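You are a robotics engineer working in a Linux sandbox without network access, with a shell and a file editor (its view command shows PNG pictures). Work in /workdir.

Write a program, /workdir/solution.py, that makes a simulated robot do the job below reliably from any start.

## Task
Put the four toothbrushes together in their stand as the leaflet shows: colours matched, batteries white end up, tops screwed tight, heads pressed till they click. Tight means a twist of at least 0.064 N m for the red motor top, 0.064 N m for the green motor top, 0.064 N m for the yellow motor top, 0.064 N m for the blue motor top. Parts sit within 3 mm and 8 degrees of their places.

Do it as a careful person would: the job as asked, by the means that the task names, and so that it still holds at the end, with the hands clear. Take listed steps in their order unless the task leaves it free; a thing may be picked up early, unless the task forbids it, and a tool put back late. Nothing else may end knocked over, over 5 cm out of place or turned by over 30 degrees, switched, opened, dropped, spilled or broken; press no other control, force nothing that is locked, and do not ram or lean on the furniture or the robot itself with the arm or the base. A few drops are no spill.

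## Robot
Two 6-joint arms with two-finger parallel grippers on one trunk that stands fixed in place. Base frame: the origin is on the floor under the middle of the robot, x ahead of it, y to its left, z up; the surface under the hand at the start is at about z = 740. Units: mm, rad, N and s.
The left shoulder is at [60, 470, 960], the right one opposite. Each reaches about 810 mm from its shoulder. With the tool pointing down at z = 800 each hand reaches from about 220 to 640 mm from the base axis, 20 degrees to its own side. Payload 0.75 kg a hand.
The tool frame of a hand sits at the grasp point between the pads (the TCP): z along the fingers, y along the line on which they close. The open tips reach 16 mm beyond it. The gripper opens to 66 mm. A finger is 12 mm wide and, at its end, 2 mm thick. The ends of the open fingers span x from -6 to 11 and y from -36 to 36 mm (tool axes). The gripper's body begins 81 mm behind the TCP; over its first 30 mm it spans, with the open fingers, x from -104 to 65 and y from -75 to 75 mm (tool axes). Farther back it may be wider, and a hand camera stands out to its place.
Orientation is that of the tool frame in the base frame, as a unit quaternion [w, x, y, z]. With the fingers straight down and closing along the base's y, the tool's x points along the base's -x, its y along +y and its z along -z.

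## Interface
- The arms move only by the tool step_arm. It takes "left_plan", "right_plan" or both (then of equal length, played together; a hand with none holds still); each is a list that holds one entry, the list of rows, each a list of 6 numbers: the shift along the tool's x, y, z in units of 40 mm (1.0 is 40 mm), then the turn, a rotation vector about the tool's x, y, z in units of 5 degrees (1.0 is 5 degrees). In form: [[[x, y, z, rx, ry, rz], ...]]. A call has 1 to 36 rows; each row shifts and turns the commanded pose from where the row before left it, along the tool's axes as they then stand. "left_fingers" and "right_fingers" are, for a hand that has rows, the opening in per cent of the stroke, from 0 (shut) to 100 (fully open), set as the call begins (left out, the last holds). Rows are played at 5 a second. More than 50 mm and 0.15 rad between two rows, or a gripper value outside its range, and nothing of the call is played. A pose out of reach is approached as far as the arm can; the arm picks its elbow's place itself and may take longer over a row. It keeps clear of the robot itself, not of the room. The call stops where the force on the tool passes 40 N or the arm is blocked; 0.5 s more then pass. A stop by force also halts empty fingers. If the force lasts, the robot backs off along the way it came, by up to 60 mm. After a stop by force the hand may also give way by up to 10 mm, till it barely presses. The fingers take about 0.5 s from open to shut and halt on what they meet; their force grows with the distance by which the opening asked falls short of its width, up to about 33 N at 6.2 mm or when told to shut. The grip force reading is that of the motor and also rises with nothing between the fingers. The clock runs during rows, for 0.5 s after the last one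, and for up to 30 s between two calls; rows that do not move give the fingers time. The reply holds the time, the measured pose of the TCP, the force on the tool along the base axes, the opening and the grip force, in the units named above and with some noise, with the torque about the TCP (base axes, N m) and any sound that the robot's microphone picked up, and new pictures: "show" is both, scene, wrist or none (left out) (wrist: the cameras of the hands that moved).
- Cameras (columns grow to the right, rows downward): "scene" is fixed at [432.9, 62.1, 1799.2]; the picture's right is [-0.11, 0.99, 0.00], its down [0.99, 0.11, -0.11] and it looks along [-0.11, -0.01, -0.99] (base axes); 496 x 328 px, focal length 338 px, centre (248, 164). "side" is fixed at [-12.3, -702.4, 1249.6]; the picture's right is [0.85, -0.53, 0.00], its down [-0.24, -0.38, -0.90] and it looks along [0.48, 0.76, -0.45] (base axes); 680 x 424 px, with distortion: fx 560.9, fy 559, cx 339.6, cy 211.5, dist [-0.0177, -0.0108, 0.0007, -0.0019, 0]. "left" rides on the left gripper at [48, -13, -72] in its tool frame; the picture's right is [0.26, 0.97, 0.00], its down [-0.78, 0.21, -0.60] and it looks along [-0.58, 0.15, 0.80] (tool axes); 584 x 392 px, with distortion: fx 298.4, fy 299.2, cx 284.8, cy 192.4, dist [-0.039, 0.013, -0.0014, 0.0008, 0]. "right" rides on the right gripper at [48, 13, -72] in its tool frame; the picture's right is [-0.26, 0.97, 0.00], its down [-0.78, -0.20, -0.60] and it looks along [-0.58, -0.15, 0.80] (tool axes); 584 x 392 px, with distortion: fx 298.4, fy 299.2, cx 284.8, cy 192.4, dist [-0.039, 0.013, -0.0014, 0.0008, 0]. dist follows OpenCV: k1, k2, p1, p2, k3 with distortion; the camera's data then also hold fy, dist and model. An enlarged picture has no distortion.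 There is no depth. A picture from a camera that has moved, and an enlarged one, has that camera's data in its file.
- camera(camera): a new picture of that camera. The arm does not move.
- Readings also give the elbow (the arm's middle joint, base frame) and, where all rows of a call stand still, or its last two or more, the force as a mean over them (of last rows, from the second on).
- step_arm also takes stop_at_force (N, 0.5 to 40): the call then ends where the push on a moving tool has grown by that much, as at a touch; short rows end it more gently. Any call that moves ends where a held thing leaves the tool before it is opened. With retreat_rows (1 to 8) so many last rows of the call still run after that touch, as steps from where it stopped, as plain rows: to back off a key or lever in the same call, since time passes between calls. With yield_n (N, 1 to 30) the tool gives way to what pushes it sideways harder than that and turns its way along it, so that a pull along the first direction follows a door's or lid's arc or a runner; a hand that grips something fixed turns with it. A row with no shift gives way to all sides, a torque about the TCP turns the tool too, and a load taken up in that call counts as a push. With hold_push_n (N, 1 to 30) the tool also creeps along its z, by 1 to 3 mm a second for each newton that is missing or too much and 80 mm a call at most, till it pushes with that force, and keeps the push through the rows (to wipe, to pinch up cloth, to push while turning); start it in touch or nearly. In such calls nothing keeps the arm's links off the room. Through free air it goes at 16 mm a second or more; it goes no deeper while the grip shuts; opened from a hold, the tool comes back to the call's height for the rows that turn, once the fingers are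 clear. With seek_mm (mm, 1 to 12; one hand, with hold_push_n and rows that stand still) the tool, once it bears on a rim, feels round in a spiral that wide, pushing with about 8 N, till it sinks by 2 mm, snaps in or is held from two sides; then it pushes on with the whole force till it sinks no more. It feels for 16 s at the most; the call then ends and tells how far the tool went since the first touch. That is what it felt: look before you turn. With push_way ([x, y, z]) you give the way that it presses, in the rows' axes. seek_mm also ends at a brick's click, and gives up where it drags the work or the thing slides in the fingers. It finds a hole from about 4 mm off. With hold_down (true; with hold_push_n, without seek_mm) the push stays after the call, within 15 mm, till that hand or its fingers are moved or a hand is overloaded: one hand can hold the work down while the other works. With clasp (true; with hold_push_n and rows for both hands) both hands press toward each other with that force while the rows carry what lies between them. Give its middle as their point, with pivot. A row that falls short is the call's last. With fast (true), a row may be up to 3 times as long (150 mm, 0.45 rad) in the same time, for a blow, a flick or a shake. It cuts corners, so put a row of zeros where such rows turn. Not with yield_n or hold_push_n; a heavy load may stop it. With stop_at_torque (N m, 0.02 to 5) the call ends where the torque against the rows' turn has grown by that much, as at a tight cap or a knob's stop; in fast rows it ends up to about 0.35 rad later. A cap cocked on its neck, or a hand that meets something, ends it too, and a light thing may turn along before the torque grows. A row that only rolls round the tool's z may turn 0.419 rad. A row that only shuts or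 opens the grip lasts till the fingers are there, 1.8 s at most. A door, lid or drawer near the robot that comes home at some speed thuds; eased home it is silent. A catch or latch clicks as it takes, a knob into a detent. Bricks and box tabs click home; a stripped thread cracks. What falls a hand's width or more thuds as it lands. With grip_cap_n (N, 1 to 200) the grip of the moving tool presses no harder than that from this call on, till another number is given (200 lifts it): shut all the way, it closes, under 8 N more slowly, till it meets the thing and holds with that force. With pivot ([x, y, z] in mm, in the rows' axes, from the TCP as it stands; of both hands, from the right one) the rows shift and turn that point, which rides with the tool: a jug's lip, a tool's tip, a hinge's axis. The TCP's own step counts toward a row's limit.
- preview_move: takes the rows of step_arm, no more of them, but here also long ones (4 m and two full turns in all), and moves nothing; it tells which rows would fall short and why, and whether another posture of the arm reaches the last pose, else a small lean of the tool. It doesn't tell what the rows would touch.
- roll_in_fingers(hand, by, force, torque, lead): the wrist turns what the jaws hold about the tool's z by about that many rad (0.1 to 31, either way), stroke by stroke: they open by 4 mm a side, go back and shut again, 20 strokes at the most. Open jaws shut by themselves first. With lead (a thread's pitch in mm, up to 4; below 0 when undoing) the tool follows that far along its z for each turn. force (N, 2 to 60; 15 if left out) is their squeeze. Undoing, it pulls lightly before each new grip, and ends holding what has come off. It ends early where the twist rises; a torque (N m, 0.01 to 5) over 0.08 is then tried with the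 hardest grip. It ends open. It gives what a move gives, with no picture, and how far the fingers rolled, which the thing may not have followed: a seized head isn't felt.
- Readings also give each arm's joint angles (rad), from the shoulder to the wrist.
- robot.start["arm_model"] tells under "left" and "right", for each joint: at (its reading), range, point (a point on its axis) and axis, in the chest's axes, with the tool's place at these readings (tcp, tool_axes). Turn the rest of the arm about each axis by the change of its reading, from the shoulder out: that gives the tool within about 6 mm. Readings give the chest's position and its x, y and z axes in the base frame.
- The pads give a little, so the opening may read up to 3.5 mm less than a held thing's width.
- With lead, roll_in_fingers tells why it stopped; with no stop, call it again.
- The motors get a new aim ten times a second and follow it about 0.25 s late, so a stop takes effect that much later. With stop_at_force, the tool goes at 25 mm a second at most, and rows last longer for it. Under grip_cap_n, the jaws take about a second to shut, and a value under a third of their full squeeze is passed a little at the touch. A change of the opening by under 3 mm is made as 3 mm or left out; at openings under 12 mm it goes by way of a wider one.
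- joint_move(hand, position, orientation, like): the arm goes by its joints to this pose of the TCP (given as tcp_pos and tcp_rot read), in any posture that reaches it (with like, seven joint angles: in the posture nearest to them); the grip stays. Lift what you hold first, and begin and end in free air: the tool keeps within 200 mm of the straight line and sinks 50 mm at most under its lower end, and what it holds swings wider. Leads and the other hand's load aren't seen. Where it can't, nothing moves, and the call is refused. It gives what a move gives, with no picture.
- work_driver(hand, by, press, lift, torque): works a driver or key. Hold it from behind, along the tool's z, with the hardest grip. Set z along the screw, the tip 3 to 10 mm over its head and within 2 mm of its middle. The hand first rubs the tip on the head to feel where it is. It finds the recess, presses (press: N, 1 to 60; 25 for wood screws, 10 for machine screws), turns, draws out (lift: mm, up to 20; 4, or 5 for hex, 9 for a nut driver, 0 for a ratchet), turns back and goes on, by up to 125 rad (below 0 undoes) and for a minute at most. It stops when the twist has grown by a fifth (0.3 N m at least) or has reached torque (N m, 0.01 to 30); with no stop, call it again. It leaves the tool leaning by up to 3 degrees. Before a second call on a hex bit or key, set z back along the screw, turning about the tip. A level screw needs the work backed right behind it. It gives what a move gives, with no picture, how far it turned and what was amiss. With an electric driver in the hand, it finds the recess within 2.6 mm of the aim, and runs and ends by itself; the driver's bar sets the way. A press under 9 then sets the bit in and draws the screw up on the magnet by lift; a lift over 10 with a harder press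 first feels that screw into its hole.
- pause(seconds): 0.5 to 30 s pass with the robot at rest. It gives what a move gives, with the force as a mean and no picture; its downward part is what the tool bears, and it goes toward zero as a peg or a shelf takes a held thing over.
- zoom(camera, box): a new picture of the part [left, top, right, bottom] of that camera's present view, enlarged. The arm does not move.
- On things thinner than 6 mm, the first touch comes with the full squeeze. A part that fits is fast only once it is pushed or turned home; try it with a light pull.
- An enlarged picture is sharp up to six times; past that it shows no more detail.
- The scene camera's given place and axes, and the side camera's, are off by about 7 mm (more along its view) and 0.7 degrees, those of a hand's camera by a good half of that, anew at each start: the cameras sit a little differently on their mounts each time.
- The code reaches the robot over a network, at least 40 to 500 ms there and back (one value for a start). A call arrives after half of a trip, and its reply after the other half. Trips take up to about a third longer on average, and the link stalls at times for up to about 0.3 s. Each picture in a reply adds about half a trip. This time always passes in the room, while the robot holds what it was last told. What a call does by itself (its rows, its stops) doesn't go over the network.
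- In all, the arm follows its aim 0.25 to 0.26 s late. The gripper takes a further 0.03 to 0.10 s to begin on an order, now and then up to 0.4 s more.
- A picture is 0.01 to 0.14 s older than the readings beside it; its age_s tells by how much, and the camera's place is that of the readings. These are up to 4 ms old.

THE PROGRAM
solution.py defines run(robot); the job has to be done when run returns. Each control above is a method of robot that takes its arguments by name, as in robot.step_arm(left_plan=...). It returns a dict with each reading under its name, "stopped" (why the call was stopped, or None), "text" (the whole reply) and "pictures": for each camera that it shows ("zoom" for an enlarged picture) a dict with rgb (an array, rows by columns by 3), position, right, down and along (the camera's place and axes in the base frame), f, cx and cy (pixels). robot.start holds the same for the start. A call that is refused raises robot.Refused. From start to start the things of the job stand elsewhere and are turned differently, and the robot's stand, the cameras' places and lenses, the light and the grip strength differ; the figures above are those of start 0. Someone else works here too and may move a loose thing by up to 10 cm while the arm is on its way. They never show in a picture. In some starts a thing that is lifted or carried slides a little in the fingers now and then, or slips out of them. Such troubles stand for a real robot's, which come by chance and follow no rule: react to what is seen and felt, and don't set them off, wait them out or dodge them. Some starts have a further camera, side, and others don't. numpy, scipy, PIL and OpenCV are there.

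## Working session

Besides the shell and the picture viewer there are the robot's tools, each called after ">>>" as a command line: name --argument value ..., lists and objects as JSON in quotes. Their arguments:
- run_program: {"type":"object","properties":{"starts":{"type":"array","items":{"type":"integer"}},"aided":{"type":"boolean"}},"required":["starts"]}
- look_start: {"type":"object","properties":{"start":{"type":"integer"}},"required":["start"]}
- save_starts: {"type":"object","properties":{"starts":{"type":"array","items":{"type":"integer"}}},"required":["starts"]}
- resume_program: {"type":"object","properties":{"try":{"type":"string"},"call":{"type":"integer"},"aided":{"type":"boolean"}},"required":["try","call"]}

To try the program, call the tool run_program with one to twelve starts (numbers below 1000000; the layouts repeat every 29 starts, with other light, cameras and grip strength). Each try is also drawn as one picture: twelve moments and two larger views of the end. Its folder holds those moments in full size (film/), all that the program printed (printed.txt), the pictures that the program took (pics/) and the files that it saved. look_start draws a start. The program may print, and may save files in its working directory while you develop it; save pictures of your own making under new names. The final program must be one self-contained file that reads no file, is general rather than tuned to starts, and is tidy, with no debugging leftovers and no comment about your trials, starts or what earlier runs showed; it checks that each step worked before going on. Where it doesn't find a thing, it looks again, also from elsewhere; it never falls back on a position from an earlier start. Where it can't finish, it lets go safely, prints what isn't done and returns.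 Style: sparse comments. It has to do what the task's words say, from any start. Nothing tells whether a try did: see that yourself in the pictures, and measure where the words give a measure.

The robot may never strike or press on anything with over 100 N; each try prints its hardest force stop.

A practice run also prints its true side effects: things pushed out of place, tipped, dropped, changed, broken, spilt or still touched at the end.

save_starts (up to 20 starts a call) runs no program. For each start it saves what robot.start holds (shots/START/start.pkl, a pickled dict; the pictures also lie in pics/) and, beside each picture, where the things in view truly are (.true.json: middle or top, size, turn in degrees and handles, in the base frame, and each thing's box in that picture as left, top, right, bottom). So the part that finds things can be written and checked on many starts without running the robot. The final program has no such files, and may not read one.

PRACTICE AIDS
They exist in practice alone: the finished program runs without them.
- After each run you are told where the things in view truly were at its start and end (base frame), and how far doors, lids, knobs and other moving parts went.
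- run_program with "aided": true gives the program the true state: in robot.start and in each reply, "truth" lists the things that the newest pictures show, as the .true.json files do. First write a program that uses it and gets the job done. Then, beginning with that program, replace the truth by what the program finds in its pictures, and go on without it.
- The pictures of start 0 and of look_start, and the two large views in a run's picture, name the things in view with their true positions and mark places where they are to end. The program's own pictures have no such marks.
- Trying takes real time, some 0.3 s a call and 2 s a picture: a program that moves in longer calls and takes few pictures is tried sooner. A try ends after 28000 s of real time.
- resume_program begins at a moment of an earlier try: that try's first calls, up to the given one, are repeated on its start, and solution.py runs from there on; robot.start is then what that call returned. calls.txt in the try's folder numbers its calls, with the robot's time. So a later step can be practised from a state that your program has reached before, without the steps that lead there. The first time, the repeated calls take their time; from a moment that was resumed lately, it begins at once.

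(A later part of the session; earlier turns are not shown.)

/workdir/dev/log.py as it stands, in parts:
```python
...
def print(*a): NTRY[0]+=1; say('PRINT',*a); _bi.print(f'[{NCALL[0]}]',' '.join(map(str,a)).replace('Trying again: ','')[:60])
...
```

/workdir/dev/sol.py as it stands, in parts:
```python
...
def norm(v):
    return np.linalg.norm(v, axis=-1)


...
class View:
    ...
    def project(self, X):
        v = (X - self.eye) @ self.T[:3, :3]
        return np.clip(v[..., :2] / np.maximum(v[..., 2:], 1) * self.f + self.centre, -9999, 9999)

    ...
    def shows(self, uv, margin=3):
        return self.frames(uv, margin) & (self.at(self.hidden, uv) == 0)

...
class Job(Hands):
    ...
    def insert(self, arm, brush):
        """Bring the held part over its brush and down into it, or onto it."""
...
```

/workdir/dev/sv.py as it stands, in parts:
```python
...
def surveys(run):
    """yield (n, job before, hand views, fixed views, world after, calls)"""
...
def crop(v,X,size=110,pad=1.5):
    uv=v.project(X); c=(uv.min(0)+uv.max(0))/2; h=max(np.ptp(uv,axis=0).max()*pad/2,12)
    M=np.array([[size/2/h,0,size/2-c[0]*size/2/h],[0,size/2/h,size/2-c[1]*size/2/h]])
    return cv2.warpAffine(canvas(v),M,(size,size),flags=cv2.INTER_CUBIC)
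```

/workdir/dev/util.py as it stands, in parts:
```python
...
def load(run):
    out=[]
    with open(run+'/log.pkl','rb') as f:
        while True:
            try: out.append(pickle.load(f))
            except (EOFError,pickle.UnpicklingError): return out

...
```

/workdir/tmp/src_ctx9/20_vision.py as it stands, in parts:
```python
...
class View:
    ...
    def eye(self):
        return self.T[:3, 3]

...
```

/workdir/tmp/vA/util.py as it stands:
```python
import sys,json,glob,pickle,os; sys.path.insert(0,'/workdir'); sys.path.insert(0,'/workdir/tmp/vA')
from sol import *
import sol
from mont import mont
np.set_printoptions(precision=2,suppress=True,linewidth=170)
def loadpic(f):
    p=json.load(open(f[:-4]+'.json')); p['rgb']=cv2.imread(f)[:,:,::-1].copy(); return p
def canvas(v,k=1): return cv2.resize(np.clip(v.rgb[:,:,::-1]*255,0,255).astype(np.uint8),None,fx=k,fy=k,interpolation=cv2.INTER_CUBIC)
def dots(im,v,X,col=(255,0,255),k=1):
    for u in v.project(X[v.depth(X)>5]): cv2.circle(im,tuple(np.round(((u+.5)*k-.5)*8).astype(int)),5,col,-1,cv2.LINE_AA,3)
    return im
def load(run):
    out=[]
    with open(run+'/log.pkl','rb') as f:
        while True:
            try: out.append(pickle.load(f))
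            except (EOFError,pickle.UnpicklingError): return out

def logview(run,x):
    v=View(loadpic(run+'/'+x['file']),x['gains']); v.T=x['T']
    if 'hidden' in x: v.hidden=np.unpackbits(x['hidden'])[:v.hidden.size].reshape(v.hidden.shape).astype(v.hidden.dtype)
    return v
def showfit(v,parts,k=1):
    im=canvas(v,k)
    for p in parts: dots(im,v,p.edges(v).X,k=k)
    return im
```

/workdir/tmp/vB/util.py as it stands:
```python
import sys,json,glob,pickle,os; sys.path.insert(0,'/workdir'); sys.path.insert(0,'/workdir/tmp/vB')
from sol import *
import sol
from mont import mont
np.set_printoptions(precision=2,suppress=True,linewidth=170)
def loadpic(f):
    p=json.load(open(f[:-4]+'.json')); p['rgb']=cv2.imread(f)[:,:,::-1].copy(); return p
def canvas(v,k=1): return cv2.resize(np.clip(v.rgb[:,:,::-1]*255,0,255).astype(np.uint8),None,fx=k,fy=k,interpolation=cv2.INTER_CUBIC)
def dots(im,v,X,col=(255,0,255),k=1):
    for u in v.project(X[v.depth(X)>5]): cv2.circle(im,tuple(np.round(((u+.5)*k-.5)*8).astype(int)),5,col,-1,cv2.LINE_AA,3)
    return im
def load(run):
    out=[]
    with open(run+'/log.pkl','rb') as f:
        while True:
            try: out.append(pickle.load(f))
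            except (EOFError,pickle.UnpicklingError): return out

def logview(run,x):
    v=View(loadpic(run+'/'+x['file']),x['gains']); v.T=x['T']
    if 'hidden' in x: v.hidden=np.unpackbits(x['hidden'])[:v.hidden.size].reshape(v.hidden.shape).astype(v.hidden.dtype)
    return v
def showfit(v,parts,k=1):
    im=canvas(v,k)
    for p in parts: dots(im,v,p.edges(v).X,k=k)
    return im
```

```bash
cd /workdir && cat dev/svt.py dev/sv.py; for s in 116 117 118 119 120 121 122 123 124 125 126 127; do echo $s $(grep -c "\] *survey" runs/033_start$s/log.txt) $(grep -E "\] *found" runs/033_start$s/log.txt | awk '{print $1 $4 "/" $6}'); done; python3 - <<'EOF'
import sys; sys.path.insert(0,'/workdir/dev')
from util import *
for run in sorted(glob.glob('/workdir/runs/033*')):
    last={}
    for x in load(run):
        if x['kind']=='call':
            for t in x['r'].get('truth') or []:
                if 'head' in t['name'] and t['tilt']>45 and t['centre'][2]<800:
                    k=(t['name'],); c=np.array(t['centre'])
                    if k not in last or norm(c-last[k])>4: print(run[-3:],x['n'],t['name'],t['centre'],t['tilt'],t['yaw'],t.get('size'))
                    last[k]=c
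EOF
```

```text
import sys; sys.path.insert(0,'/workdir/dev')
from sv import *
KN={'brush handle':'handle','motor top':'top','name ring':'ring','battery':'battery','brush head':'head'}
import inspect as I
src=I.getsource(sol.search).replace("    return best[0]","    if best[0]: best[0].q=best[1]\n    return best[0]"); exec(src,sol.__dict__)
for a in sys.argv[1:]:
    S,*ks=a.split(':'); run=glob.glob(f'/workdir/runs/03*_start{S}')[-1]
    for k,(n,job,hands,fixed,w,calls) in enumerate(surveys(run)):
        if ks and str(k) not in ks: continue
        t0=time.time(); job.world.brushes=w.brushes
        job.loose=[x for x in LOOSE if x[1] not in w.brushes or x[0] not in w.brushes[x[1]].kinds]
        for kind,c in(('battery','purple'),('head','cyan')):
            for b in w.brushes.values():
                if kind in b.kinds: job.loose.remove((kind,c))
        job.identify(hands+fixed); st=w.stand; out=[]
        truth=[t for m in range(n-21,n+1) if m in calls for t in calls[m]['r'].get('truth') or []]
        for p in job.world.parts:
            c=[t for t in truth if KN.get(t['name'].split(' ',1)[1])==p.kind and (p.kind in('battery','head') or t['name'].startswith(p.colour))]
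            t=min(c,key=lambda t:norm(t['centre']-p.middle)) if c else None; tl=angle(p.axis,UP)/DEG; L=apply(inv(st.T),p.middle)
            onpin=p.kind=='head' and abs(L[0]-88)<3 and abs(abs(abs(L[1])-205)-30)<3 and tl<3
            good=onpin or t and norm(t['centre']-p.middle)<26 and (abs(tl-t['tilt'])<15 or p.kind=='ring' and abs(180-tl-t['tilt'])<25)
            if os.environ.get('ALL') or (t or p.kind!='top') and not good or p.q<.3: out.append(f"{'' if good else '?'}{p}{L[:2].round().astype(int)}t{tl:.0f}q{p.q:.2f}"+(f"(T{t['tilt']})" if t and not good and norm(t['centre']-p.middle)<30 else ''))
        cl=job.world.cloths; X=cl.CORNER+cl.CELL*np.argwhere(cl.field[:-1,:-1,0]==0).__array__()@np.eye(2,3)
        print(S,k,n,f'{len(job.world.parts)}/{len(job.loose)}',f'{time.time()-t0:.0f}s','cloth',[(X[:,1]*s>0).sum() for s in(1,-1)],*out,flush=True)
import sys,time; sys.path.insert(0,'/workdir/dev')
from util import *
import re
class FL:
    def call(self,c,**k):
        p=self.q.pop(0); return dict(pictures={'zoom':p,'scene':p,'side':p})
def surveys(run):
    """yield (n, job before, hand views, fixed views, world after, calls)"""
    L=load(run); txt=open(run+'/log.txt').read(); calls={x['n']:x for x in L if x['kind']=='call'}
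    begins=[int(n) for n in re.findall(r'\[(\d+) \d+s\] +survey',txt)]
    snaps=sorted(int(f.split('_')[-1][:-4]) for f in glob.glob(run+'/state_*.pkl'))
    ends=[x for x in L if x['kind']=='world']
    for e in ends:
        b=max(n for n in begins if n<e['n'])
        s=max([s for s in snaps if s<=b] or [snaps[0]])
        job=Job.__new__(Job); job.__dict__.update(pickle.load(open(f'{run}/state_{s}.pkl','rb')))
        fl=FL(); job.link=job.eyes.link=fl
        for a in job.arms: a.link=fl; a.held=None
        hands=[]
        for y in L:
            if y['kind']=='view' and b<y['n']<=e['n']:
                fl.readings=calls[y['n']]['r']; a=job.arms[y['side']=='right']; a.fix=y['fix']; a.nudge=np.zeros(3)
                job.eyes.gains[a.side]=y['gains']; v=job.eyes.plain_view(a,loadpic(run+'/'+y['file'])); v.T=y['T']; v.doubt=(.5 if y['located'] else 4)*np.eye(3); v.file=y['file']; hands.append(v)
        fl.q=[loadpic(run+'/pics/'+calls[n]['file']) for n in range(b+1,e['n']+1) if calls[n]['name'] in('camera','zoom')]
        try: fixed=job.scene_views()
        except IndexError: fixed=[]
        yield e['n'],job,hands,fixed,e['world'],calls
def crop(v,X,size=110,pad=1.5):
    uv=v.project(X); c=(uv.min(0)+uv.max(0))/2; h=max(np.ptp(uv,axis=0).max()*pad/2,12)
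    M=np.array([[size/2/h,0,size/2-c[0]*size/2/h],[0,size/2/h,size/2-c[1]*size/2/h]])
    return cv2.warpAffine(canvas(v),M,(size,size),flags=cv2.INTER_CUBIC)
116 2 [4318/20 [43311/11
117 8 [4320/20 [8961/2 [9970/2 [10172/2 [10382/2 [10590/2 [10792/2 [11002/2
118 9 [4319/20 [6945/5 [7764/4 [11121/1 [11341/1 [11560/1 [11770/1 [11981/1
119 1 [4620/20
120 6 [4319/20 [9072/4 [9294/4 [9510/4 [9722/4 [9943/4
121 11 [4320/20 [11918/18 [5539/9 [7483/4 [7692/4 [8552/2 [9041/1 [9251/1 [9471/1 [9681/1 [9891/1
122 14 [4319/20 [10941/2 [11451/1 [11671/1 [11890/1 [12100/1 [12310/1 [12521/1 [12740/1 [12950/1 [13161/1 [13380/1 [13590/1 [13801/1
123 14 [4818/20 [6779/9 [9162/4 [11351/2 [11880/1 [12090/1 [12301/1 [12521/1 [12740/1 [12950/1 [13160/1 [13370/1 [13581/1
124 3 [4316/20 [10624/4 [10844/4
125 5 [4320/20 [10104/4 [10314/4 [10521/4 [10732/4
126 1 [4320/20
127 6 [4320/20 [8314/4 [8522/4 [8803/4 [9014/4 [9223/4
117 866 white brush head [447.0, 75.0, 790.0] 97 -124.0 [14.0, 17.0, 69.0]
117 967 white brush head [491.0, 7.0, 793.0] 94 -133.0 [14.0, 17.0, 69.0]
117 968 white brush head [447.0, 75.0, 790.0] 98 -124.0 [14.0, 17.0, 69.0]
117 968 white brush head [491.0, 7.0, 793.0] 94 -133.0 [14.0, 17.0, 69.0]
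117 969 white brush head [447.0, 75.0, 790.0] 98 -124.0 [14.0, 17.0, 69.0]
117 969 white brush head [490.0, 7.0, 793.0] 94 -133.0 [14.0, 17.0, 69.0]
117 970 white brush head [447.0, 75.0, 790.0] 98 -124.0 [14.0, 17.0, 69.0]
117 970 white brush head [490.0, 7.0, 793.0] 94 -133.0 [14.0, 17.0, 69.0]
117 971 white brush head [447.0, 75.0, 790.0] 98 -124.0 [14.0, 17.0, 69.0]
117 971 white brush head [490.0, 7.0, 793.0] 94 -133.0 [14.0, 17.0, 69.0]
117 972 white brush head [447.0, 75.0, 790.0] 98 -124.0 [14.0, 17.0, 69.0]
117 972 white brush head [490.0, 7.0, 793.0] 94 -133.0 [14.0, 17.0, 69.0]
117 973 white brush head [447.0, 75.0, 790.0] 98 -124.0 [14.0, 17.0, 69.0]
117 973 white brush head [490.0, 7.0, 793.0] 94 -133.0 [14.0, 17.0, 69.0]
117 974 white brush head [447.0, 75.0, 790.0] 98 -124.0 [14.0, 17.0, 69.0]
117 974 white brush head [490.0, 7.0, 793.0] 94 -133.0 [14.0, 17.0, 69.0]
117 975 white brush head [447.0, 75.0, 790.0] 98 -124.0 [14.0, 17.0, 69.0]
117 975 white brush head [490.0, 7.0, 793.0] 94 -133.0 [14.0, 17.0, 69.0]
117 976 white brush head [447.0, 75.0, 790.0] 98 -124.0 [14.0, 17.0, 69.0]
117 976 white brush head [490.0, 7.0, 793.0] 94 -133.0 [14.0, 17.0, 69.0]
117 977 white brush head [447.0, 75.0, 790.0] 98 -124.0 [14.0, 17.0, 69.0]
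117 977 white brush head [490.0, 7.0, 793.0] 94 -133.0 [14.0, 17.0, 69.0]
117 978 white brush head [447.0, 75.0, 790.0] 98 -124.0 [14.0, 17.0, 69.0]
117 978 white brush head [490.0, 7.0, 793.0] 94 -133.0 [14.0, 17.0, 69.0]
117 979 white brush head [447.0, 75.0, 790.0] 98 -124.0 [14.0, 17.0, 69.0]
117 979 white brush head [490.0, 7.0, 793.0] 94 -133.0 [14.0, 17.0, 69.0]
117 980 white brush head [447.0, 75.0, 790.0] 98 -124.0 [14.0, 17.0, 69.0]
117 980 white brush head [490.0, 7.0, 793.0] 94 -133.0 [14.0, 17.0, 69.0]
117 981 white brush head [447.0, 75.0, 790.0] 98 -124.0 [14.0, 17.0, 69.0]
117 981 white brush head [490.0, 7.0, 793.0] 94 -133.0 [14.0, 17.0, 69.0]
117 982 white brush head [447.0, 75.0, 790.0] 98 -124.0 [14.0, 17.0, 69.0]
117 982 white brush head [490.0, 7.0, 793.0] 94 -133.0 [14.0, 17.0, 69.0]
117 983 white brush head [447.0, 75.0, 790.0] 98 -124.0 [14.0, 17.0, 69.0]
117 983 white brush head [490.0, 7.0, 793.0] 94 -133.0 [14.0, 17.0, 69.0]
117 984 white brush head [447.0, 75.0, 790.0] 98 -124.0 [14.0, 17.0, 69.0]
117 984 white brush head [490.0, 7.0, 793.0] 94 -133.0 [14.0, 17.0, 69.0]
117 985 white brush head [447.0, 75.0, 790.0] 98 -124.0 [14.0, 17.0, 69.0]
117 985 white brush head [490.0, 7.0, 793.0] 94 -133.0 [14.0, 17.0, 69.0]
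117 986 white brush head [447.0, 75.0, 790.0] 98 -124.0 [14.0, 17.0, 69.0]
117 986 white brush head [490.0, 7.0, 793.0] 94 -133.0 [14.0, 17.0, 69.0]
117 987 white brush head [447.0, 75.0, 790.0] 98 -124.0 [14.0, 17.0, 69.0]
117 987 white brush head [490.0, 7.0, 793.0] 94 -133.0 [14.0, 17.0, 69.0]
117 988 white brush head [447.0, 75.0, 790.0] 98 -124.0 [14.0, 17.0, 69.0]
117 988 white brush head [490.0, 7.0, 793.0] 94 -133.0 [14.0, 17.0, 69.0]
117 989 white brush head [447.0, 75.0, 790.0] 98 -124.0 [14.0, 17.0, 69.0]
117 989 white brush head [490.0, 7.0, 793.0] 94 -133.0 [14.0, 17.0, 69.0]
117 990 white brush head [447.0, 75.0, 790.0] 98 -124.0 [14.0, 17.0, 69.0]
117 990 white brush head [490.0, 7.0, 793.0] 94 -133.0 [14.0, 17.0, 69.0]
117 991 white brush head [447.0, 75.0, 790.0] 98 -124.0 [14.0, 17.0, 69.0]
117 991 white brush head [490.0, 7.0, 793.0] 94 -133.0 [14.0, 17.0, 69.0]
117 992 white brush head [447.0, 75.0, 790.0] 98 -124.0 [14.0, 17.0, 69.0]
117 992 white brush head [490.0, 7.0, 793.0] 94 -133.0 [14.0, 17.0, 69.0]
117 993 white brush head [447.0, 75.0, 790.0] 98 -124.0 [14.0, 17.0, 69.0]
117 993 white brush head [490.0, 7.0, 793.0] 94 -133.0 [14.0, 17.0, 69.0]
117 994 white brush head [447.0, 75.0, 790.0] 98 -124.0 [14.0, 17.0, 69.0]
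117 994 white brush head [490.0, 7.0, 793.0] 94 -133.0 [14.0, 17.0, 69.0]
117 995 white brush head [447.0, 75.0, 790.0] 98 -124.0 [14.0, 17.0, 69.0]
117 995 white brush head [490.0, 7.0, 793.0] 94 -133.0 [14.0, 17.0, 69.0]
117 996 white brush head [447.0, 75.0, 790.0] 98 -124.0 [14.0, 17.0, 69.0]
117 996 white brush head [490.0, 7.0, 793.0] 94 -133.0 [14.0, 17.0, 69.0]
117 997 white brush head [447.0, 75.0, 790.0] 98 -124.0 [14.0, 17.0, 69.0]
117 997 white brush head [490.0, 7.0, 793.0] 94 -133.0 [14.0, 17.0, 69.0]
117 998 white brush head [447.0, 75.0, 790.0] 98 -124.0 [14.0, 17.0, 69.0]
117 998 white brush head [490.0, 7.0, 793.0] 94 -133.0 [14.0, 17.0, 69.0]
117 999 white brush head [447.0, 75.0, 790.0] 98 -124.0 [14.0, 17.0, 69.0]
117 999 white brush head [490.0, 7.0, 793.0] 94 -133.0 [14.0, 17.0, 69.0]
117 1000 white brush head [447.0, 75.0, 790.0] 98 -124.0 [14.0, 17.0, 69.0]
117 1000 white brush head [490.0, 7.0, 793.0] 94 -133.0 [14.0, 17.0, 69.0]
117 1001 white brush head [447.0, 75.0, 790.0] 98 -124.0 [14.0, 17.0, 69.0]
117 1001 white brush head [490.0, 7.0, 793.0] 94 -133.0 [14.0, 17.0, 69.0]
117 1002 white brush head [447.0, 75.0, 790.0] 98 -124.0 [14.0, 17.0, 69.0]
117 1002 white brush head [490.0, 7.0, 793.0] 94 -133.0 [14.0, 17.0, 69.0]
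117 1003 white brush head [447.0, 75.0, 790.0] 98 -124.0 [14.0, 17.0, 69.0]
117 1003 white brush head [490.0, 7.0, 793.0] 94 -133.0 [14.0, 17.0, 69.0]
117 1004 white brush head [447.0, 75.0, 790.0] 98 -124.0 [14.0, 17.0, 69.0]
117 1004 white brush head [490.0, 7.0, 793.0] 94 -133.0 [14.0, 17.0, 69.0]
117 1005 white brush head [447.0, 75.0, 790.0] 98 -124.0 [14.0, 17.0, 69.0]
117 1005 white brush head [490.0, 7.0, 793.0] 94 -133.0 [14.0, 17.0, 69.0]
117 1006 white brush head [447.0, 75.0, 790.0] 98 -124.0 [14.0, 17.0, 69.0]
117 1006 white brush head [490.0, 7.0, 793.0] 94 -133.0 [14.0, 17.0, 69.0]
117 1007 white brush head [447.0, 75.0, 790.0] 98 -124.0 [14.0, 17.0, 69.0]
117 1007 white brush head [490.0, 7.0, 793.0] 94 -133.0 [14.0, 17.0, 69.0]
117 1008 white brush head [447.0, 75.0, 790.0] 98 -124.0 [14.0, 17.0, 69.0]
117 1008 white brush head [490.0, 7.0, 793.0] 94 -133.0 [14.0, 17.0, 69.0]
117 1009 white brush head [447.0, 75.0, 790.0] 98 -124.0 [14.0, 17.0, 69.0]
117 1009 white brush head [490.0, 7.0, 793.0] 94 -133.0 [14.0, 17.0, 69.0]
117 1010 white brush head [447.0, 75.0, 790.0] 98 -124.0 [14.0, 17.0, 69.0]
117 1010 white brush head [490.0, 7.0, 793.0] 94 -133.0 [14.0, 17.0, 69.0]
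117 1011 white brush head [447.0, 75.0, 790.0] 98 -124.0 [14.0, 17.0, 69.0]
117 1011 white brush head [490.0, 7.0, 793.0] 94 -133.0 [14.0, 17.0, 69.0]
117 1012 white brush head [447.0, 75.0, 790.0] 98 -124.0 [14.0, 17.0, 69.0]
117 1012 white brush head [490.0, 7.0, 793.0] 94 -133.0 [14.0, 17.0, 69.0]
117 1013 white brush head [447.0, 75.0, 790.0] 98 -124.0 [14.0, 17.0, 69.0]
117 1013 white brush head [490.0, 7.0, 793.0] 94 -133.0 [14.0, 17.0, 69.0]
117 1014 white brush head [447.0, 75.0, 790.0] 98 -124.0 [14.0, 17.0, 69.0]
117 1014 white brush head [490.0, 7.0, 793.0] 94 -133.0 [14.0, 17.0, 69.0]
117 1015 white brush head [447.0, 75.0, 790.0] 98 -124.0 [14.0, 17.0, 69.0]
117 1015 white brush head [490.0, 7.0, 793.0] 94 -133.0 [14.0, 17.0, 69.0]
117 1016 white brush head [447.0, 75.0, 790.0] 98 -124.0 [14.0, 17.0, 69.0]
117 1016 white brush head [490.0, 7.0, 793.0] 94 -133.0 [14.0, 17.0, 69.0]
117 1017 white brush head [447.0, 75.0, 790.0] 98 -124.0 [14.0, 17.0, 69.0]
117 1017 white brush head [490.0, 7.0, 793.0] 94 -133.0 [14.0, 17.0, 69.0]
117 1018 white brush head [447.0, 75.0, 790.0] 98 -124.0 [14.0, 17.0, 69.0]
117 1018 white brush head [490.0, 7.0, 793.0] 94 -133.0 [14.0, 17.0, 69.0]
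117 1019 white brush head [447.0, 75.0, 790.0] 98 -124.0 [14.0, 17.0, 69.0]
117 1019 white brush head [490.0, 7.0, 793.0] 94 -133.0 [14.0, 17.0, 69.0]
117 1020 white brush head [447.0, 75.0, 790.0] 98 -124.0 [14.0, 17.0, 69.0]
117 1020 white brush head [490.0, 7.0, 793.0] 94 -133.0 [14.0, 17.0, 69.0]
117 1021 white brush head [447.0, 75.0, 790.0] 98 -124.0 [14.0, 17.0, 69.0]
117 1021 white brush head [490.0, 7.0, 793.0] 94 -133.0 [14.0, 17.0, 69.0]
117 1022 white brush head [447.0, 75.0, 790.0] 98 -124.0 [14.0, 17.0, 69.0]
117 1022 white brush head [490.0, 7.0, 793.0] 94 -133.0 [14.0, 17.0, 69.0]
117 1023 white brush head [447.0, 75.0, 790.0] 98 -124.0 [14.0, 17.0, 69.0]
117 1023 white brush head [490.0, 7.0, 793.0] 94 -133.0 [14.0, 17.0, 69.0]
117 1024 white brush head [447.0, 75.0, 790.0] 98 -124.0 [14.0, 17.0, 69.0]
117 1024 white brush head [490.0, 7.0, 793.0] 94 -133.0 [14.0, 17.0, 69.0]
117 1025 white brush head [447.0, 75.0, 790.0] 98 -124.0 [14.0, 17.0, 69.0]
117 1025 white brush head [490.0, 7.0, 793.0] 94 -133.0 [14.0, 17.0, 69.0]
117 1026 white brush head [447.0, 75.0, 790.0] 98 -124.0 [14.0, 17.0, 69.0]
117 1026 white brush head [490.0, 7.0, 793.0] 94 -133.0 [14.0, 17.0, 69.0]
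117 1027 white brush head [447.0, 75.0, 790.0] 98 -124.0 [14.0, 17.0, 69.0]
117 1027 white brush head [490.0, 7.0, 793.0] 94 -133.0 [14.0, 17.0, 69.0]
117 1028 white brush head [447.0, 75.0, 790.0] 98 -124.0 [14.0, 17.0, 69.0]
117 1028 white brush head [490.0, 7.0, 793.0] 94 -133.0 [14.0, 17.0, 69.0]
117 1029 white brush head [447.0, 75.0, 790.0] 98 -124.0 [14.0, 17.0, 69.0]
117 1029 white brush head [490.0, 7.0, 793.0] 94 -133.0 [14.0, 17.0, 69.0]
117 1030 white brush head [447.0, 75.0, 790.0] 98 -124.0 [14.0, 17.0, 69.0]
117 1030 white brush head [490.0, 7.0, 793.0] 94 -133.0 [14.0, 17.0, 69.0]
117 1031 white brush head [447.0, 75.0, 790.0] 98 -124.0 [14.0, 17.0, 69.0]
117 1031 white brush head [490.0, 7.0, 793.0] 94 -133.0 [14.0, 17.0, 69.0]
117 1032 white brush head [447.0, 75.0, 790.0] 98 -124.0 [14.0, 17.0, 69.0]
117 1032 white brush head [490.0, 7.0, 793.0] 94 -133.0 [14.0, 17.0, 69.0]
117 1033 white brush head [447.0, 75.0, 790.0] 98 -124.0 [14.0, 17.0, 69.0]
117 1033 white brush head [490.0, 7.0, 793.0] 94 -133.0 [14.0, 17.0, 69.0]
117 1034 white brush head [447.0, 75.0, 790.0] 98 -124.0 [14.0, 17.0, 69.0]
117 1034 white brush head [490.0, 7.0, 793.0] 94 -133.0 [14.0, 17.0, 69.0]
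117 1035 white brush head [447.0, 75.0, 790.0] 98 -124.0 [14.0, 17.0, 69.0]
117 1035 white brush head [490.0, 7.0, 793.0] 94 -133.0 [14.0, 17.0, 69.0]
117 1036 white brush head [447.0, 75.0, 790.0] 98 -124.0 [14.0, 17.0, 69.0]
117 1036 white brush head [490.0, 7.0, 793.0] 94 -133.0 [14.0, 17.0, 69.0]
117 1037 white brush head [447.0, 75.0, 790.0] 98 -124.0 [14.0, 17.0, 69.0]
117 1037 white brush head [490.0, 7.0, 793.0] 94 -133.0 [14.0, 17.0, 69.0]
117 1038 white brush head [447.0, 75.0, 790.0] 98 -124.0 [14.0, 17.0, 69.0]
117 1038 white brush head [490.0, 7.0, 793.0] 94 -133.0 [14.0, 17.0, 69.0]
117 1039 white brush head [447.0, 75.0, 790.0] 98 -124.0 [14.0, 17.0, 69.0]
117 1039 white brush head [490.0, 7.0, 793.0] 94 -133.0 [14.0, 17.0, 69.0]
117 1040 white brush head [447.0, 75.0, 790.0] 98 -124.0 [14.0, 17.0, 69.0]
117 1040 white brush head [490.0, 7.0, 793.0] 94 -133.0 [14.0, 17.0, 69.0]
117 1041 white brush head [447.0, 75.0, 790.0] 98 -124.0 [14.0, 17.0, 69.0]
117 1041 white brush head [490.0, 7.0, 793.0] 94 -133.0 [14.0, 17.0, 69.0]
117 1042 white brush head [447.0, 75.0, 790.0] 98 -124.0 [14.0, 17.0, 69.0]
117 1042 white brush head [490.0, 7.0, 793.0] 94 -133.0 [14.0, 17.0, 69.0]
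117 1043 white brush head [447.0, 75.0, 790.0] 98 -124.0 [14.0, 17.0, 69.0]
117 1043 white brush head [490.0, 7.0, 793.0] 94 -133.0 [14.0, 17.0, 69.0]
117 1044 white brush head [447.0, 75.0, 790.0] 98 -124.0 [14.0, 17.0, 69.0]
117 1044 white brush head [490.0, 7.0, 793.0] 94 -133.0 [14.0, 17.0, 69.0]
117 1045 white brush head [447.0, 75.0, 790.0] 98 -124.0 [14.0, 17.0, 69.0]
117 1045 white brush head [490.0, 7.0, 793.0] 94 -133.0 [14.0, 17.0, 69.0]
117 1046 white brush head [447.0, 75.0, 790.0] 98 -124.0 [14.0, 17.0, 69.0]
117 1046 white brush head [490.0, 7.0, 793.0] 94 -133.0 [14.0, 17.0, 69.0]
117 1047 white brush head [447.0, 75.0, 790.0] 98 -124.0 [14.0, 17.0, 69.0]
117 1047 white brush head [490.0, 7.0, 793.0] 94 -133.0 [14.0, 17.0, 69.0]
117 1048 white brush head [447.0, 75.0, 790.0] 98 -124.0 [14.0, 17.0, 69.0]
117 1048 white brush head [490.0, 7.0, 793.0] 94 -133.0 [14.0, 17.0, 69.0]
117 1049 white brush head [447.0, 75.0, 790.0] 98 -124.0 [14.0, 17.0, 69.0]
117 1049 white brush head [490.0, 7.0, 793.0] 94 -133.0 [14.0, 17.0, 69.0]
117 1050 white brush head [447.0, 75.0, 790.0] 98 -124.0 [14.0, 17.0, 69.0]
117 1050 white brush head [490.0, 7.0, 793.0] 94 -133.0 [14.0, 17.0, 69.0]
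117 1051 white brush head [447.0, 75.0, 790.0] 98 -124.0 [14.0, 17.0, 69.0]
117 1051 white brush head [490.0, 7.0, 793.0] 94 -133.0 [14.0, 17.0, 69.0]
117 1052 white brush head [447.0, 75.0, 790.0] 98 -124.0 [14.0, 17.0, 69.0]
117 1052 white brush head [490.0, 7.0, 793.0] 94 -133.0 [14.0, 17.0, 69.0]
117 1053 white brush head [447.0, 75.0, 790.0] 98 -124.0 [14.0, 17.0, 69.0]
117 1053 white brush head [490.0, 7.0, 793.0] 94 -133.0 [14.0, 17.0, 69.0]
117 1054 white brush head [447.0, 75.0, 790.0] 98 -124.0 [14.0, 17.0, 69.0]
117 1054 white brush head [490.0, 7.0, 793.0] 94 -133.0 [14.0, 17.0, 69.0]
117 1055 white brush head [447.0, 75.0, 790.0] 98 -124.0 [14.0, 17.0, 69.0]
117 1055 white brush head [490.0, 7.0, 793.0] 94 -133.0 [14.0, 17.0, 69.0]
117 1056 white brush head [447.0, 75.0, 790.0] 98 -124.0 [14.0, 17.0, 69.0]
117 1056 white brush head [490.0, 7.0, 793.0] 94 -133.0 [14.0, 17.0, 69.0]
117 1057 white brush head [447.0, 75.0, 790.0] 98 -124.0 [14.0, 17.0, 69.0]
117 1057 white brush head [490.0, 7.0, 793.0] 94 -133.0 [14.0, 17.0, 69.0]
117 1058 white brush head [447.0, 75.0, 790.0] 98 -124.0 [14.0, 17.0, 69.0]
117 1058 white brush head [490.0, 7.0, 793.0] 94 -133.0 [14.0, 17.0, 69.0]
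117 1059 white brush head [447.0, 75.0, 790.0] 98 -124.0 [14.0, 17.0, 69.0]
117 1059 white brush head [490.0, 7.0, 793.0] 94 -133.0 [14.0, 17.0, 69.0]
117 1060 white brush head [447.0, 75.0, 790.0] 98 -124.0 [14.0, 17.0, 69.0]
117 1060 white brush head [490.0, 7.0, 793.0] 94 -133.0 [14.0, 17.0, 69.0]
117 1061 white brush head [447.0, 75.0, 790.0] 98 -124.0 [14.0, 17.0, 69.0]
117 1061 white brush head [490.0, 7.0, 793.0] 94 -133.0 [14.0, 17.0, 69.0]
117 1062 white brush head [447.0, 75.0, 790.0] 98 -124.0 [14.0, 17.0, 69.0]
117 1062 white brush head [490.0, 7.0, 793.0] 94 -133.0 [14.0, 17.0, 69.0]
117 1063 white brush head [447.0, 75.0, 790.0] 98 -124.0 [14.0, 17.0, 69.0]
117 1063 white brush head [490.0, 7.0, 793.0] 94 -133.0 [14.0, 17.0, 69.0]
117 1064 white brush head [447.0, 75.0, 790.0] 98 -124.0 [14.0, 17.0, 69.0]
117 1064 white brush head [490.0, 7.0, 793.0] 94 -133.0 [14.0, 17.0, 69.0]
117 1065 white brush head [447.0, 75.0, 790.0] 98 -124.0 [14.0, 17.0, 69.0]
117 1065 white brush head [490.0, 7.0, 793.0] 94 -133.0 [14.0, 17.0, 69.0]
117 1066 white brush head [447.0, 75.0, 790.0] 98 -124.0 [14.0, 17.0, 69.0]
117 1066 white brush head [490.0, 7.0, 793.0] 94 -133.0 [14.0, 17.0, 69.0]
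117 1067 white brush head [447.0, 75.0, 790.0] 98 -124.0 [14.0, 17.0, 69.0]
117 1067 white brush head [490.0, 7.0, 793.0] 94 -133.0 [14.0, 17.0, 69.0]
117 1068 white brush head [447.0, 75.0, 790.0] 98 -124.0 [14.0, 17.0, 69.0]
117 1068 white brush head [490.0, 7.0, 793.0] 94 -133.0 [14.0, 17.0, 69.0]
117 1069 white brush head [447.0, 75.0, 790.0] 98 -124.0 [14.0, 17.0, 69.0]
117 1069 white brush head [490.0, 7.0, 793.0] 94 -133.0 [14.0, 17.0, 69.0]
117 1070 white brush head [447.0, 75.0, 790.0] 98 -124.0 [14.0, 17.0, 69.0]
117 1070 white brush head [490.0, 7.0, 793.0] 94 -133.0 [14.0, 17.0, 69.0]
117 1071 white brush head [447.0, 75.0, 790.0] 98 -124.0 [14.0, 17.0, 69.0]
117 1071 white brush head [490.0, 7.0, 793.0] 94 -133.0 [14.0, 17.0, 69.0]
117 1072 white brush head [447.0, 75.0, 790.0] 98 -124.0 [14.0, 17.0, 69.0]
117 1072 white brush head [490.0, 7.0, 793.0] 94 -133.0 [14.0, 17.0, 69.0]
117 1073 white brush head [447.0, 75.0, 790.0] 98 -124.0 [14.0, 17.0, 69.0]
117 1073 white brush head [490.0, 7.0, 793.0] 94 -133.0 [14.0, 17.0, 69.0]
117 1074 white brush head [447.0, 75.0, 790.0] 98 -124.0 [14.0, 17.0, 69.0]
117 1074 white brush head [490.0, 7.0, 793.0] 94 -133.0 [14.0, 17.0, 69.0]
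117 1075 white brush head [447.0, 75.0, 790.0] 98 -124.0 [14.0, 17.0, 69.0]
117 1075 white brush head [490.0, 7.0, 793.0] 94 -133.0 [14.0, 17.0, 69.0]
117 1076 white brush head [447.0, 75.0, 790.0] 98 -124.0 [14.0, 17.0, 69.0]
117 1076 white brush head [490.0, 7.0, 793.0] 94 -133.0 [14.0, 17.0, 69.0]
117 1077 white brush head [447.0, 75.0, 790.0] 98 -124.0 [14.0, 17.0, 69.0]
117 1077 white brush head [490.0, 7.0, 793.0] 94 -133.0 [14.0, 17.0, 69.0]
117 1078 white brush head [447.0, 75.0, 790.0] 98 -124.0 [14.0, 17.0, 69.0]
117 1078 white brush head [490.0, 7.0, 793.0] 94 -133.0 [14.0, 17.0, 69.0]
117 1079 white brush head [447.0, 75.0, 790.0] 98 -124.0 [14.0, 17.0, 69.0]
117 1079 white brush head [490.0, 7.0, 793.0] 94 -133.0 [14.0, 17.0, 69.0]
117 1080 white brush head [447.0, 75.0, 790.0] 98 -124.0 [14.0, 17.0, 69.0]
117 1080 white brush head [490.0, 7.0, 793.0] 94 -133.0 [14.0, 17.0, 69.0]
117 1081 white brush head [447.0, 75.0, 790.0] 98 -124.0 [14.0, 17.0, 69.0]
117 1081 white brush head [490.0, 7.0, 793.0] 94 -133.0 [14.0, 17.0, 69.0]
117 1082 white brush head [447.0, 75.0, 790.0] 98 -124.0 [14.0, 17.0, 69.0]
117 1082 white brush head [490.0, 7.0, 793.0] 94 -133.0 [14.0, 17.0, 69.0]
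117 1083 white brush head [447.0, 75.0, 790.0] 98 -124.0 [14.0, 17.0, 69.0]
117 1083 white brush head [490.0, 7.0, 793.0] 94 -133.0 [14.0, 17.0, 69.0]
117 1084 white brush head [447.0, 75.0, 790.0] 98 -124.0 [14.0, 17.0, 69.0]
117 1084 white brush head [490.0, 7.0, 793.0] 94 -133.0 [14.0, 17.0, 69.0]
117 1085 white brush head [447.0, 75.0, 790.0] 98 -124.0 [14.0, 17.0, 69.0]
117 1085 white brush head [490.0, 7.0, 793.0] 94 -133.0 [14.0, 17.0, 69.0]
117 1086 white brush head [447.0, 75.0, 790.0] 98 -124.0 [14.0, 17.0, 69.0]
117 1086 white brush head [490.0, 7.0, 793.0] 94 -133.0 [14.0, 17.0, 69.0]
117 1087 white brush head [447.0, 75.0, 790.0] 98 -124.0 [14.0, 17.0, 69.0]
117 1087 white brush head [490.0, 7.0, 793.0] 94 -133.0 [14.0, 17.0, 69.0]
117 1088 white brush head [447.0, 75.0, 790.0] 98 -124.0 [14.0, 17.0, 69.0]
117 1088 white brush head [490.0, 7.0, 793.0] 94 -133.0 [14.0, 17.0, 69.0]
117 1089 white brush head [447.0, 75.0, 790.0] 98 -124.0 [14.0, 17.0, 69.0]
117 1089 white brush head [490.0, 7.0, 793.0] 94 -133.0 [14.0, 17.0, 69.0]
117 1090 white brush head [447.0, 75.0, 790.0] 98 -124.0 [14.0, 17.0, 69.0]
117 1090 white brush head [490.0, 7.0, 793.0] 94 -133.0 [14.0, 17.0, 69.0]
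117 1091 white brush head [447.0, 75.0, 790.0] 98 -124.0 [14.0, 17.0, 69.0]
117 1091 white brush head [490.0, 7.0, 793.0] 94 -133.0 [14.0, 17.0, 69.0]
117 1092 white brush head [447.0, 75.0, 790.0] 98 -124.0 [14.0, 17.0, 69.0]
117 1092 white brush head [490.0, 7.0, 793.0] 94 -133.0 [14.0, 17.0, 69.0]
117 1093 white brush head [447.0, 75.0, 790.0] 98 -124.0 [14.0, 17.0, 69.0]
117 1093 white brush head [490.0, 7.0, 793.0] 94 -133.0 [14.0, 17.0, 69.0]
117 1094 white brush head [447.0, 75.0, 790.0] 98 -124.0 [14.0, 17.0, 69.0]
117 1094 white brush head [490.0, 7.0, 793.0] 94 -133.0 [14.0, 17.0, 69.0]
117 1095 white brush head [447.0, 75.0, 790.0] 98 -124.0 [14.0, 17.0, 69.0]
117 1095 white brush head [490.0, 7.0, 793.0] 94 -133.0 [14.0, 17.0, 69.0]
117 1096 white brush head [447.0, 75.0, 790.0] 98 -124.0 [14.0, 17.0, 69.0]
117 1096 white brush head [490.0, 7.0, 793.0] 94 -133.0 [14.0, 17.0, 69.0]
117 1097 white brush head [447.0, 75.0, 790.0] 98 -124.0 [14.0, 17.0, 69.0]
117 1097 white brush head [490.0, 7.0, 793.0] 94 -133.0 [14.0, 17.0, 69.0]
117 1098 white brush head [447.0, 75.0, 790.0] 98 -124.0 [14.0, 17.0, 69.0]
117 1098 white brush head [490.0, 7.0, 793.0] 94 -133.0 [14.0, 17.0, 69.0]
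117 1099 white brush head [447.0, 75.0, 790.0] 98 -124.0 [14.0, 17.0, 69.0]
117 1099 white brush head [490.0, 7.0, 793.0] 94 -133.0 [14.0, 17.0, 69.0]
117 1100 white brush head [447.0, 75.0, 790.0] 98 -124.0 [14.0, 17.0, 69.0]
117 1100 white brush head [490.0, 7.0, 793.0] 94 -133.0 [14.0, 17.0, 69.0]
117 1101 white brush head [447.0, 75.0, 790.0] 98 -124.0 [14.0, 17.0, 69.0]
117 1101 white brush head [490.0, 7.0, 793.0] 94 -133.0 [14.0, 17.0, 69.0]
117 1102 white brush head [447.0, 75.0, 790.0] 98 -124.0 [14.0, 17.0, 69.0]
117 1102 white brush head [490.0, 7.0, 793.0] 94 -133.0 [14.0, 17.0, 69.0]
118 1101 white brush head [321.0, 72.0, 757.0] 90 -19.0 [14.0, 17.0, 69.0]
120 469 white brush head [481.0, 280.0, 757.0] 87 -69.0 [14.0, 17.0, 69.0]
127 830 white brush head [390.0, -26.0, 789.0] 99 -65.0 [14.0, 17.0, 69.0]
```

```bash
cd /workdir && cat > tmp/lh.py <<'EOF'
import sys; sys.path.insert(0,'/workdir/dev')
from sv import *
rows=[]
for S,k,c in((117,2,[447,75,790]),(117,2,[490,7,793]),(118,3,[321,72,757]),(120,1,[481,280,757]),(127,1,[390,-26,789])):
    run=f'/workdir/runs/033_start{S}'
    for j,(n,job,hands,fixed,w,calls) in enumerate(surveys(run)):
        if j==k: break
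    X=np.array(c)+35*np.vstack([np.eye(3)[:2],-np.eye(3)[:2]])
    vs=[v for v in hands+fixed if v.shows(v.project(np.array(c,float)))]
    vs.sort(key=lambda v:-v.f/norm(v.eye-c)); im=[crop(v,X,150,1.3) for v in vs[:9]]; im+=[0*im[0]]*(9-len(im)); rows.append(np.hstack(im)); print(S,len(vs),[round(v.f/norm(v.eye-c),1) for v in vs[:9]])
cv2.imwrite('/workdir/tmp/m.png',np.vstack(rows))
EOF
export OMP_NUM_THREADS=1 OPENBLAS_NUM_THREADS=1; python3 tmp/lh.py
```

```text
117 5 [np.float64(0.9), np.float64(0.9), np.float64(0.9), np.float64(0.8), np.float64(0.8)]
117 2 [np.float64(0.8), np.float64(0.8)]
118 7 [np.float64(0.9), np.float64(0.9), np.float64(0.9), np.float64(0.8), np.float64(0.8), np.float64(0.8), np.float64(0.7)]
120 8 [np.float64(0.9), np.float64(0.8), np.float64(0.8), np.float64(0.8), np.float64(0.8), np.float64(0.7), np.float64(0.7), np.float64(0.6)]
127 4 [np.float64(1.1), np.float64(0.9), np.float64(0.9), np.float64(0.8)]
```

View /workdir/tmp/m.png

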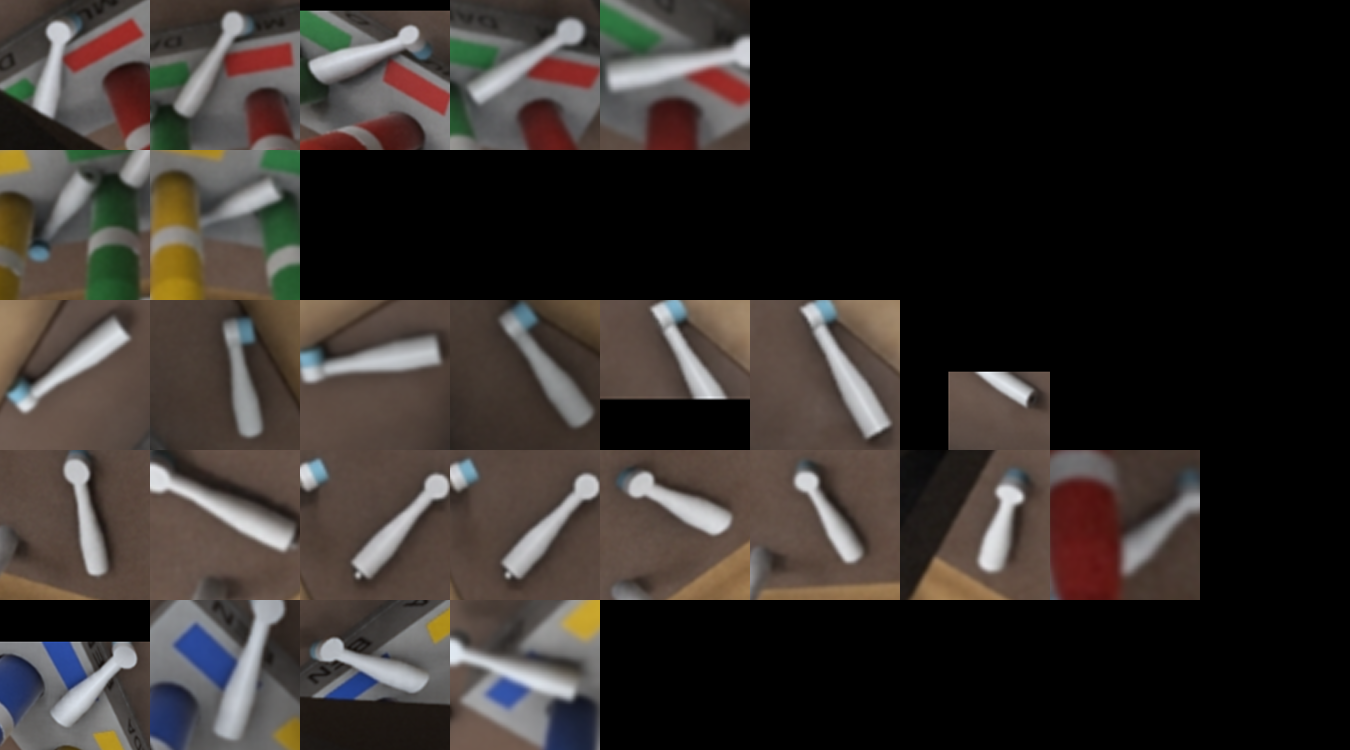

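```bash
cd /workdir && for s in 116 117 118 119 120 121 122 123 124 125 126 127; do echo $s $(grep -E "PRINT Trying|thud" runs/033_start$s/log.txt | grep -v "head is not where" | sed -E 's/^\[([0-9]+) [0-9]+s\] +(PRINT Trying again: |> )/\1:/; s/the //g' | cut -c1-48 | head -9 | tr '\n' '|'); done; ls runs/033_start120; ./lv 033_start120 395 470 | grep -E "MOUNT|===|PRINT|>" | cut -c1-160 | head
```

```text
116 328:left hand does not get to its place.|412:red top is not in its place.|441:stopped in row 1 (left hand): force on tool |448:stopped in row 4 (left hand): force on tool |453:stopped in row 2 (left hand): force on tool |
117 876:head is not in its place.|967:['heard: thud']|976:head is not in its place.|
118 745:stopped in row 3 (right hand): force on tool|791:head is not seen in fingers.|860:head is not seen in fingers.|899:head is not in its place.|944:head is not in its place.|1081:['heard: thud']|1090:head is not in its place.|
119 154:straight way is out of reach.|482:two hands do not fit round red brush.|482:two hands do not fit round red brush.|482:two hands do not fit round red brush.|482:two hands do not fit round red brush.|482:two hands do not fit round red brush.|
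120 519:left hand does not get to its place.|760:fingers did not close on part.|876:head is not seen in fingers.|
121 95:['heard: thud', 'stopped in row 8 (left hand)|95:stopped in row 8 (left hand): held thing left|530:stopped in row 4 (right hand): held thing le|
122 67:blue handle is not in its place.|955:head is not in its place.|977:head is not in its place.|1072:head is not in its place.|1231:no head for yellow brush is to be found.|
123 448:right hand does not get to its place.|643:straight way is out of reach.|1007:head is not seen in fingers.|1053:head is not seen in fingers.|1090:head is not in its place.|1316:no head for yellow brush is to be found.|
124 200:stopped in row 2 (right hand): arm was block|670:green top had not caught its thread.|895:yellow top is not seen.|939:blue ring has slid too far in fingers.|1084:there is no way to take head.|1084:there is no way to take head.|1084:there is no way to take head.|1084:there is no way to take head.|
125 778:yellow top is not seen.|889:straight way is out of reach.|989:head is not in its place.|
126 249:battery does not go in.|332:battery does not go in.|416:battery does not go in.|501:battery does not go in.|584:battery does not go in.|
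127 801:['heard: thud']|810:head is not in its place.|
calls.txt
film
film.png
log.pkl
log.txt
pics
printed.txt
solution.py
state_140.pkl
state_165.pkl
state_190.pkl
state_214.pkl
state_237.pkl
state_261.pkl
state_289.pkl
state_318.pkl
state_355.pkl
state_402.pkl
state_43.pkl
state_436.pkl
state_462.pkl
state_530.pkl
state_571.pkl
state_600.pkl
state_636.pkl
state_66.pkl
state_663.pkl
state_711.pkl
state_746.pkl
state_762.pkl
state_785.pkl
state_809.pkl
state_832.pkl
state_860.pkl
state_885.pkl
state_886.pkl
state_908.pkl
state_91.pkl
state_930.pkl
state_973.pkl
[402 998s] === run_down red brush
[436 1127s] === tighten red brush
[462 1184s] === MOUNT top green brush
```

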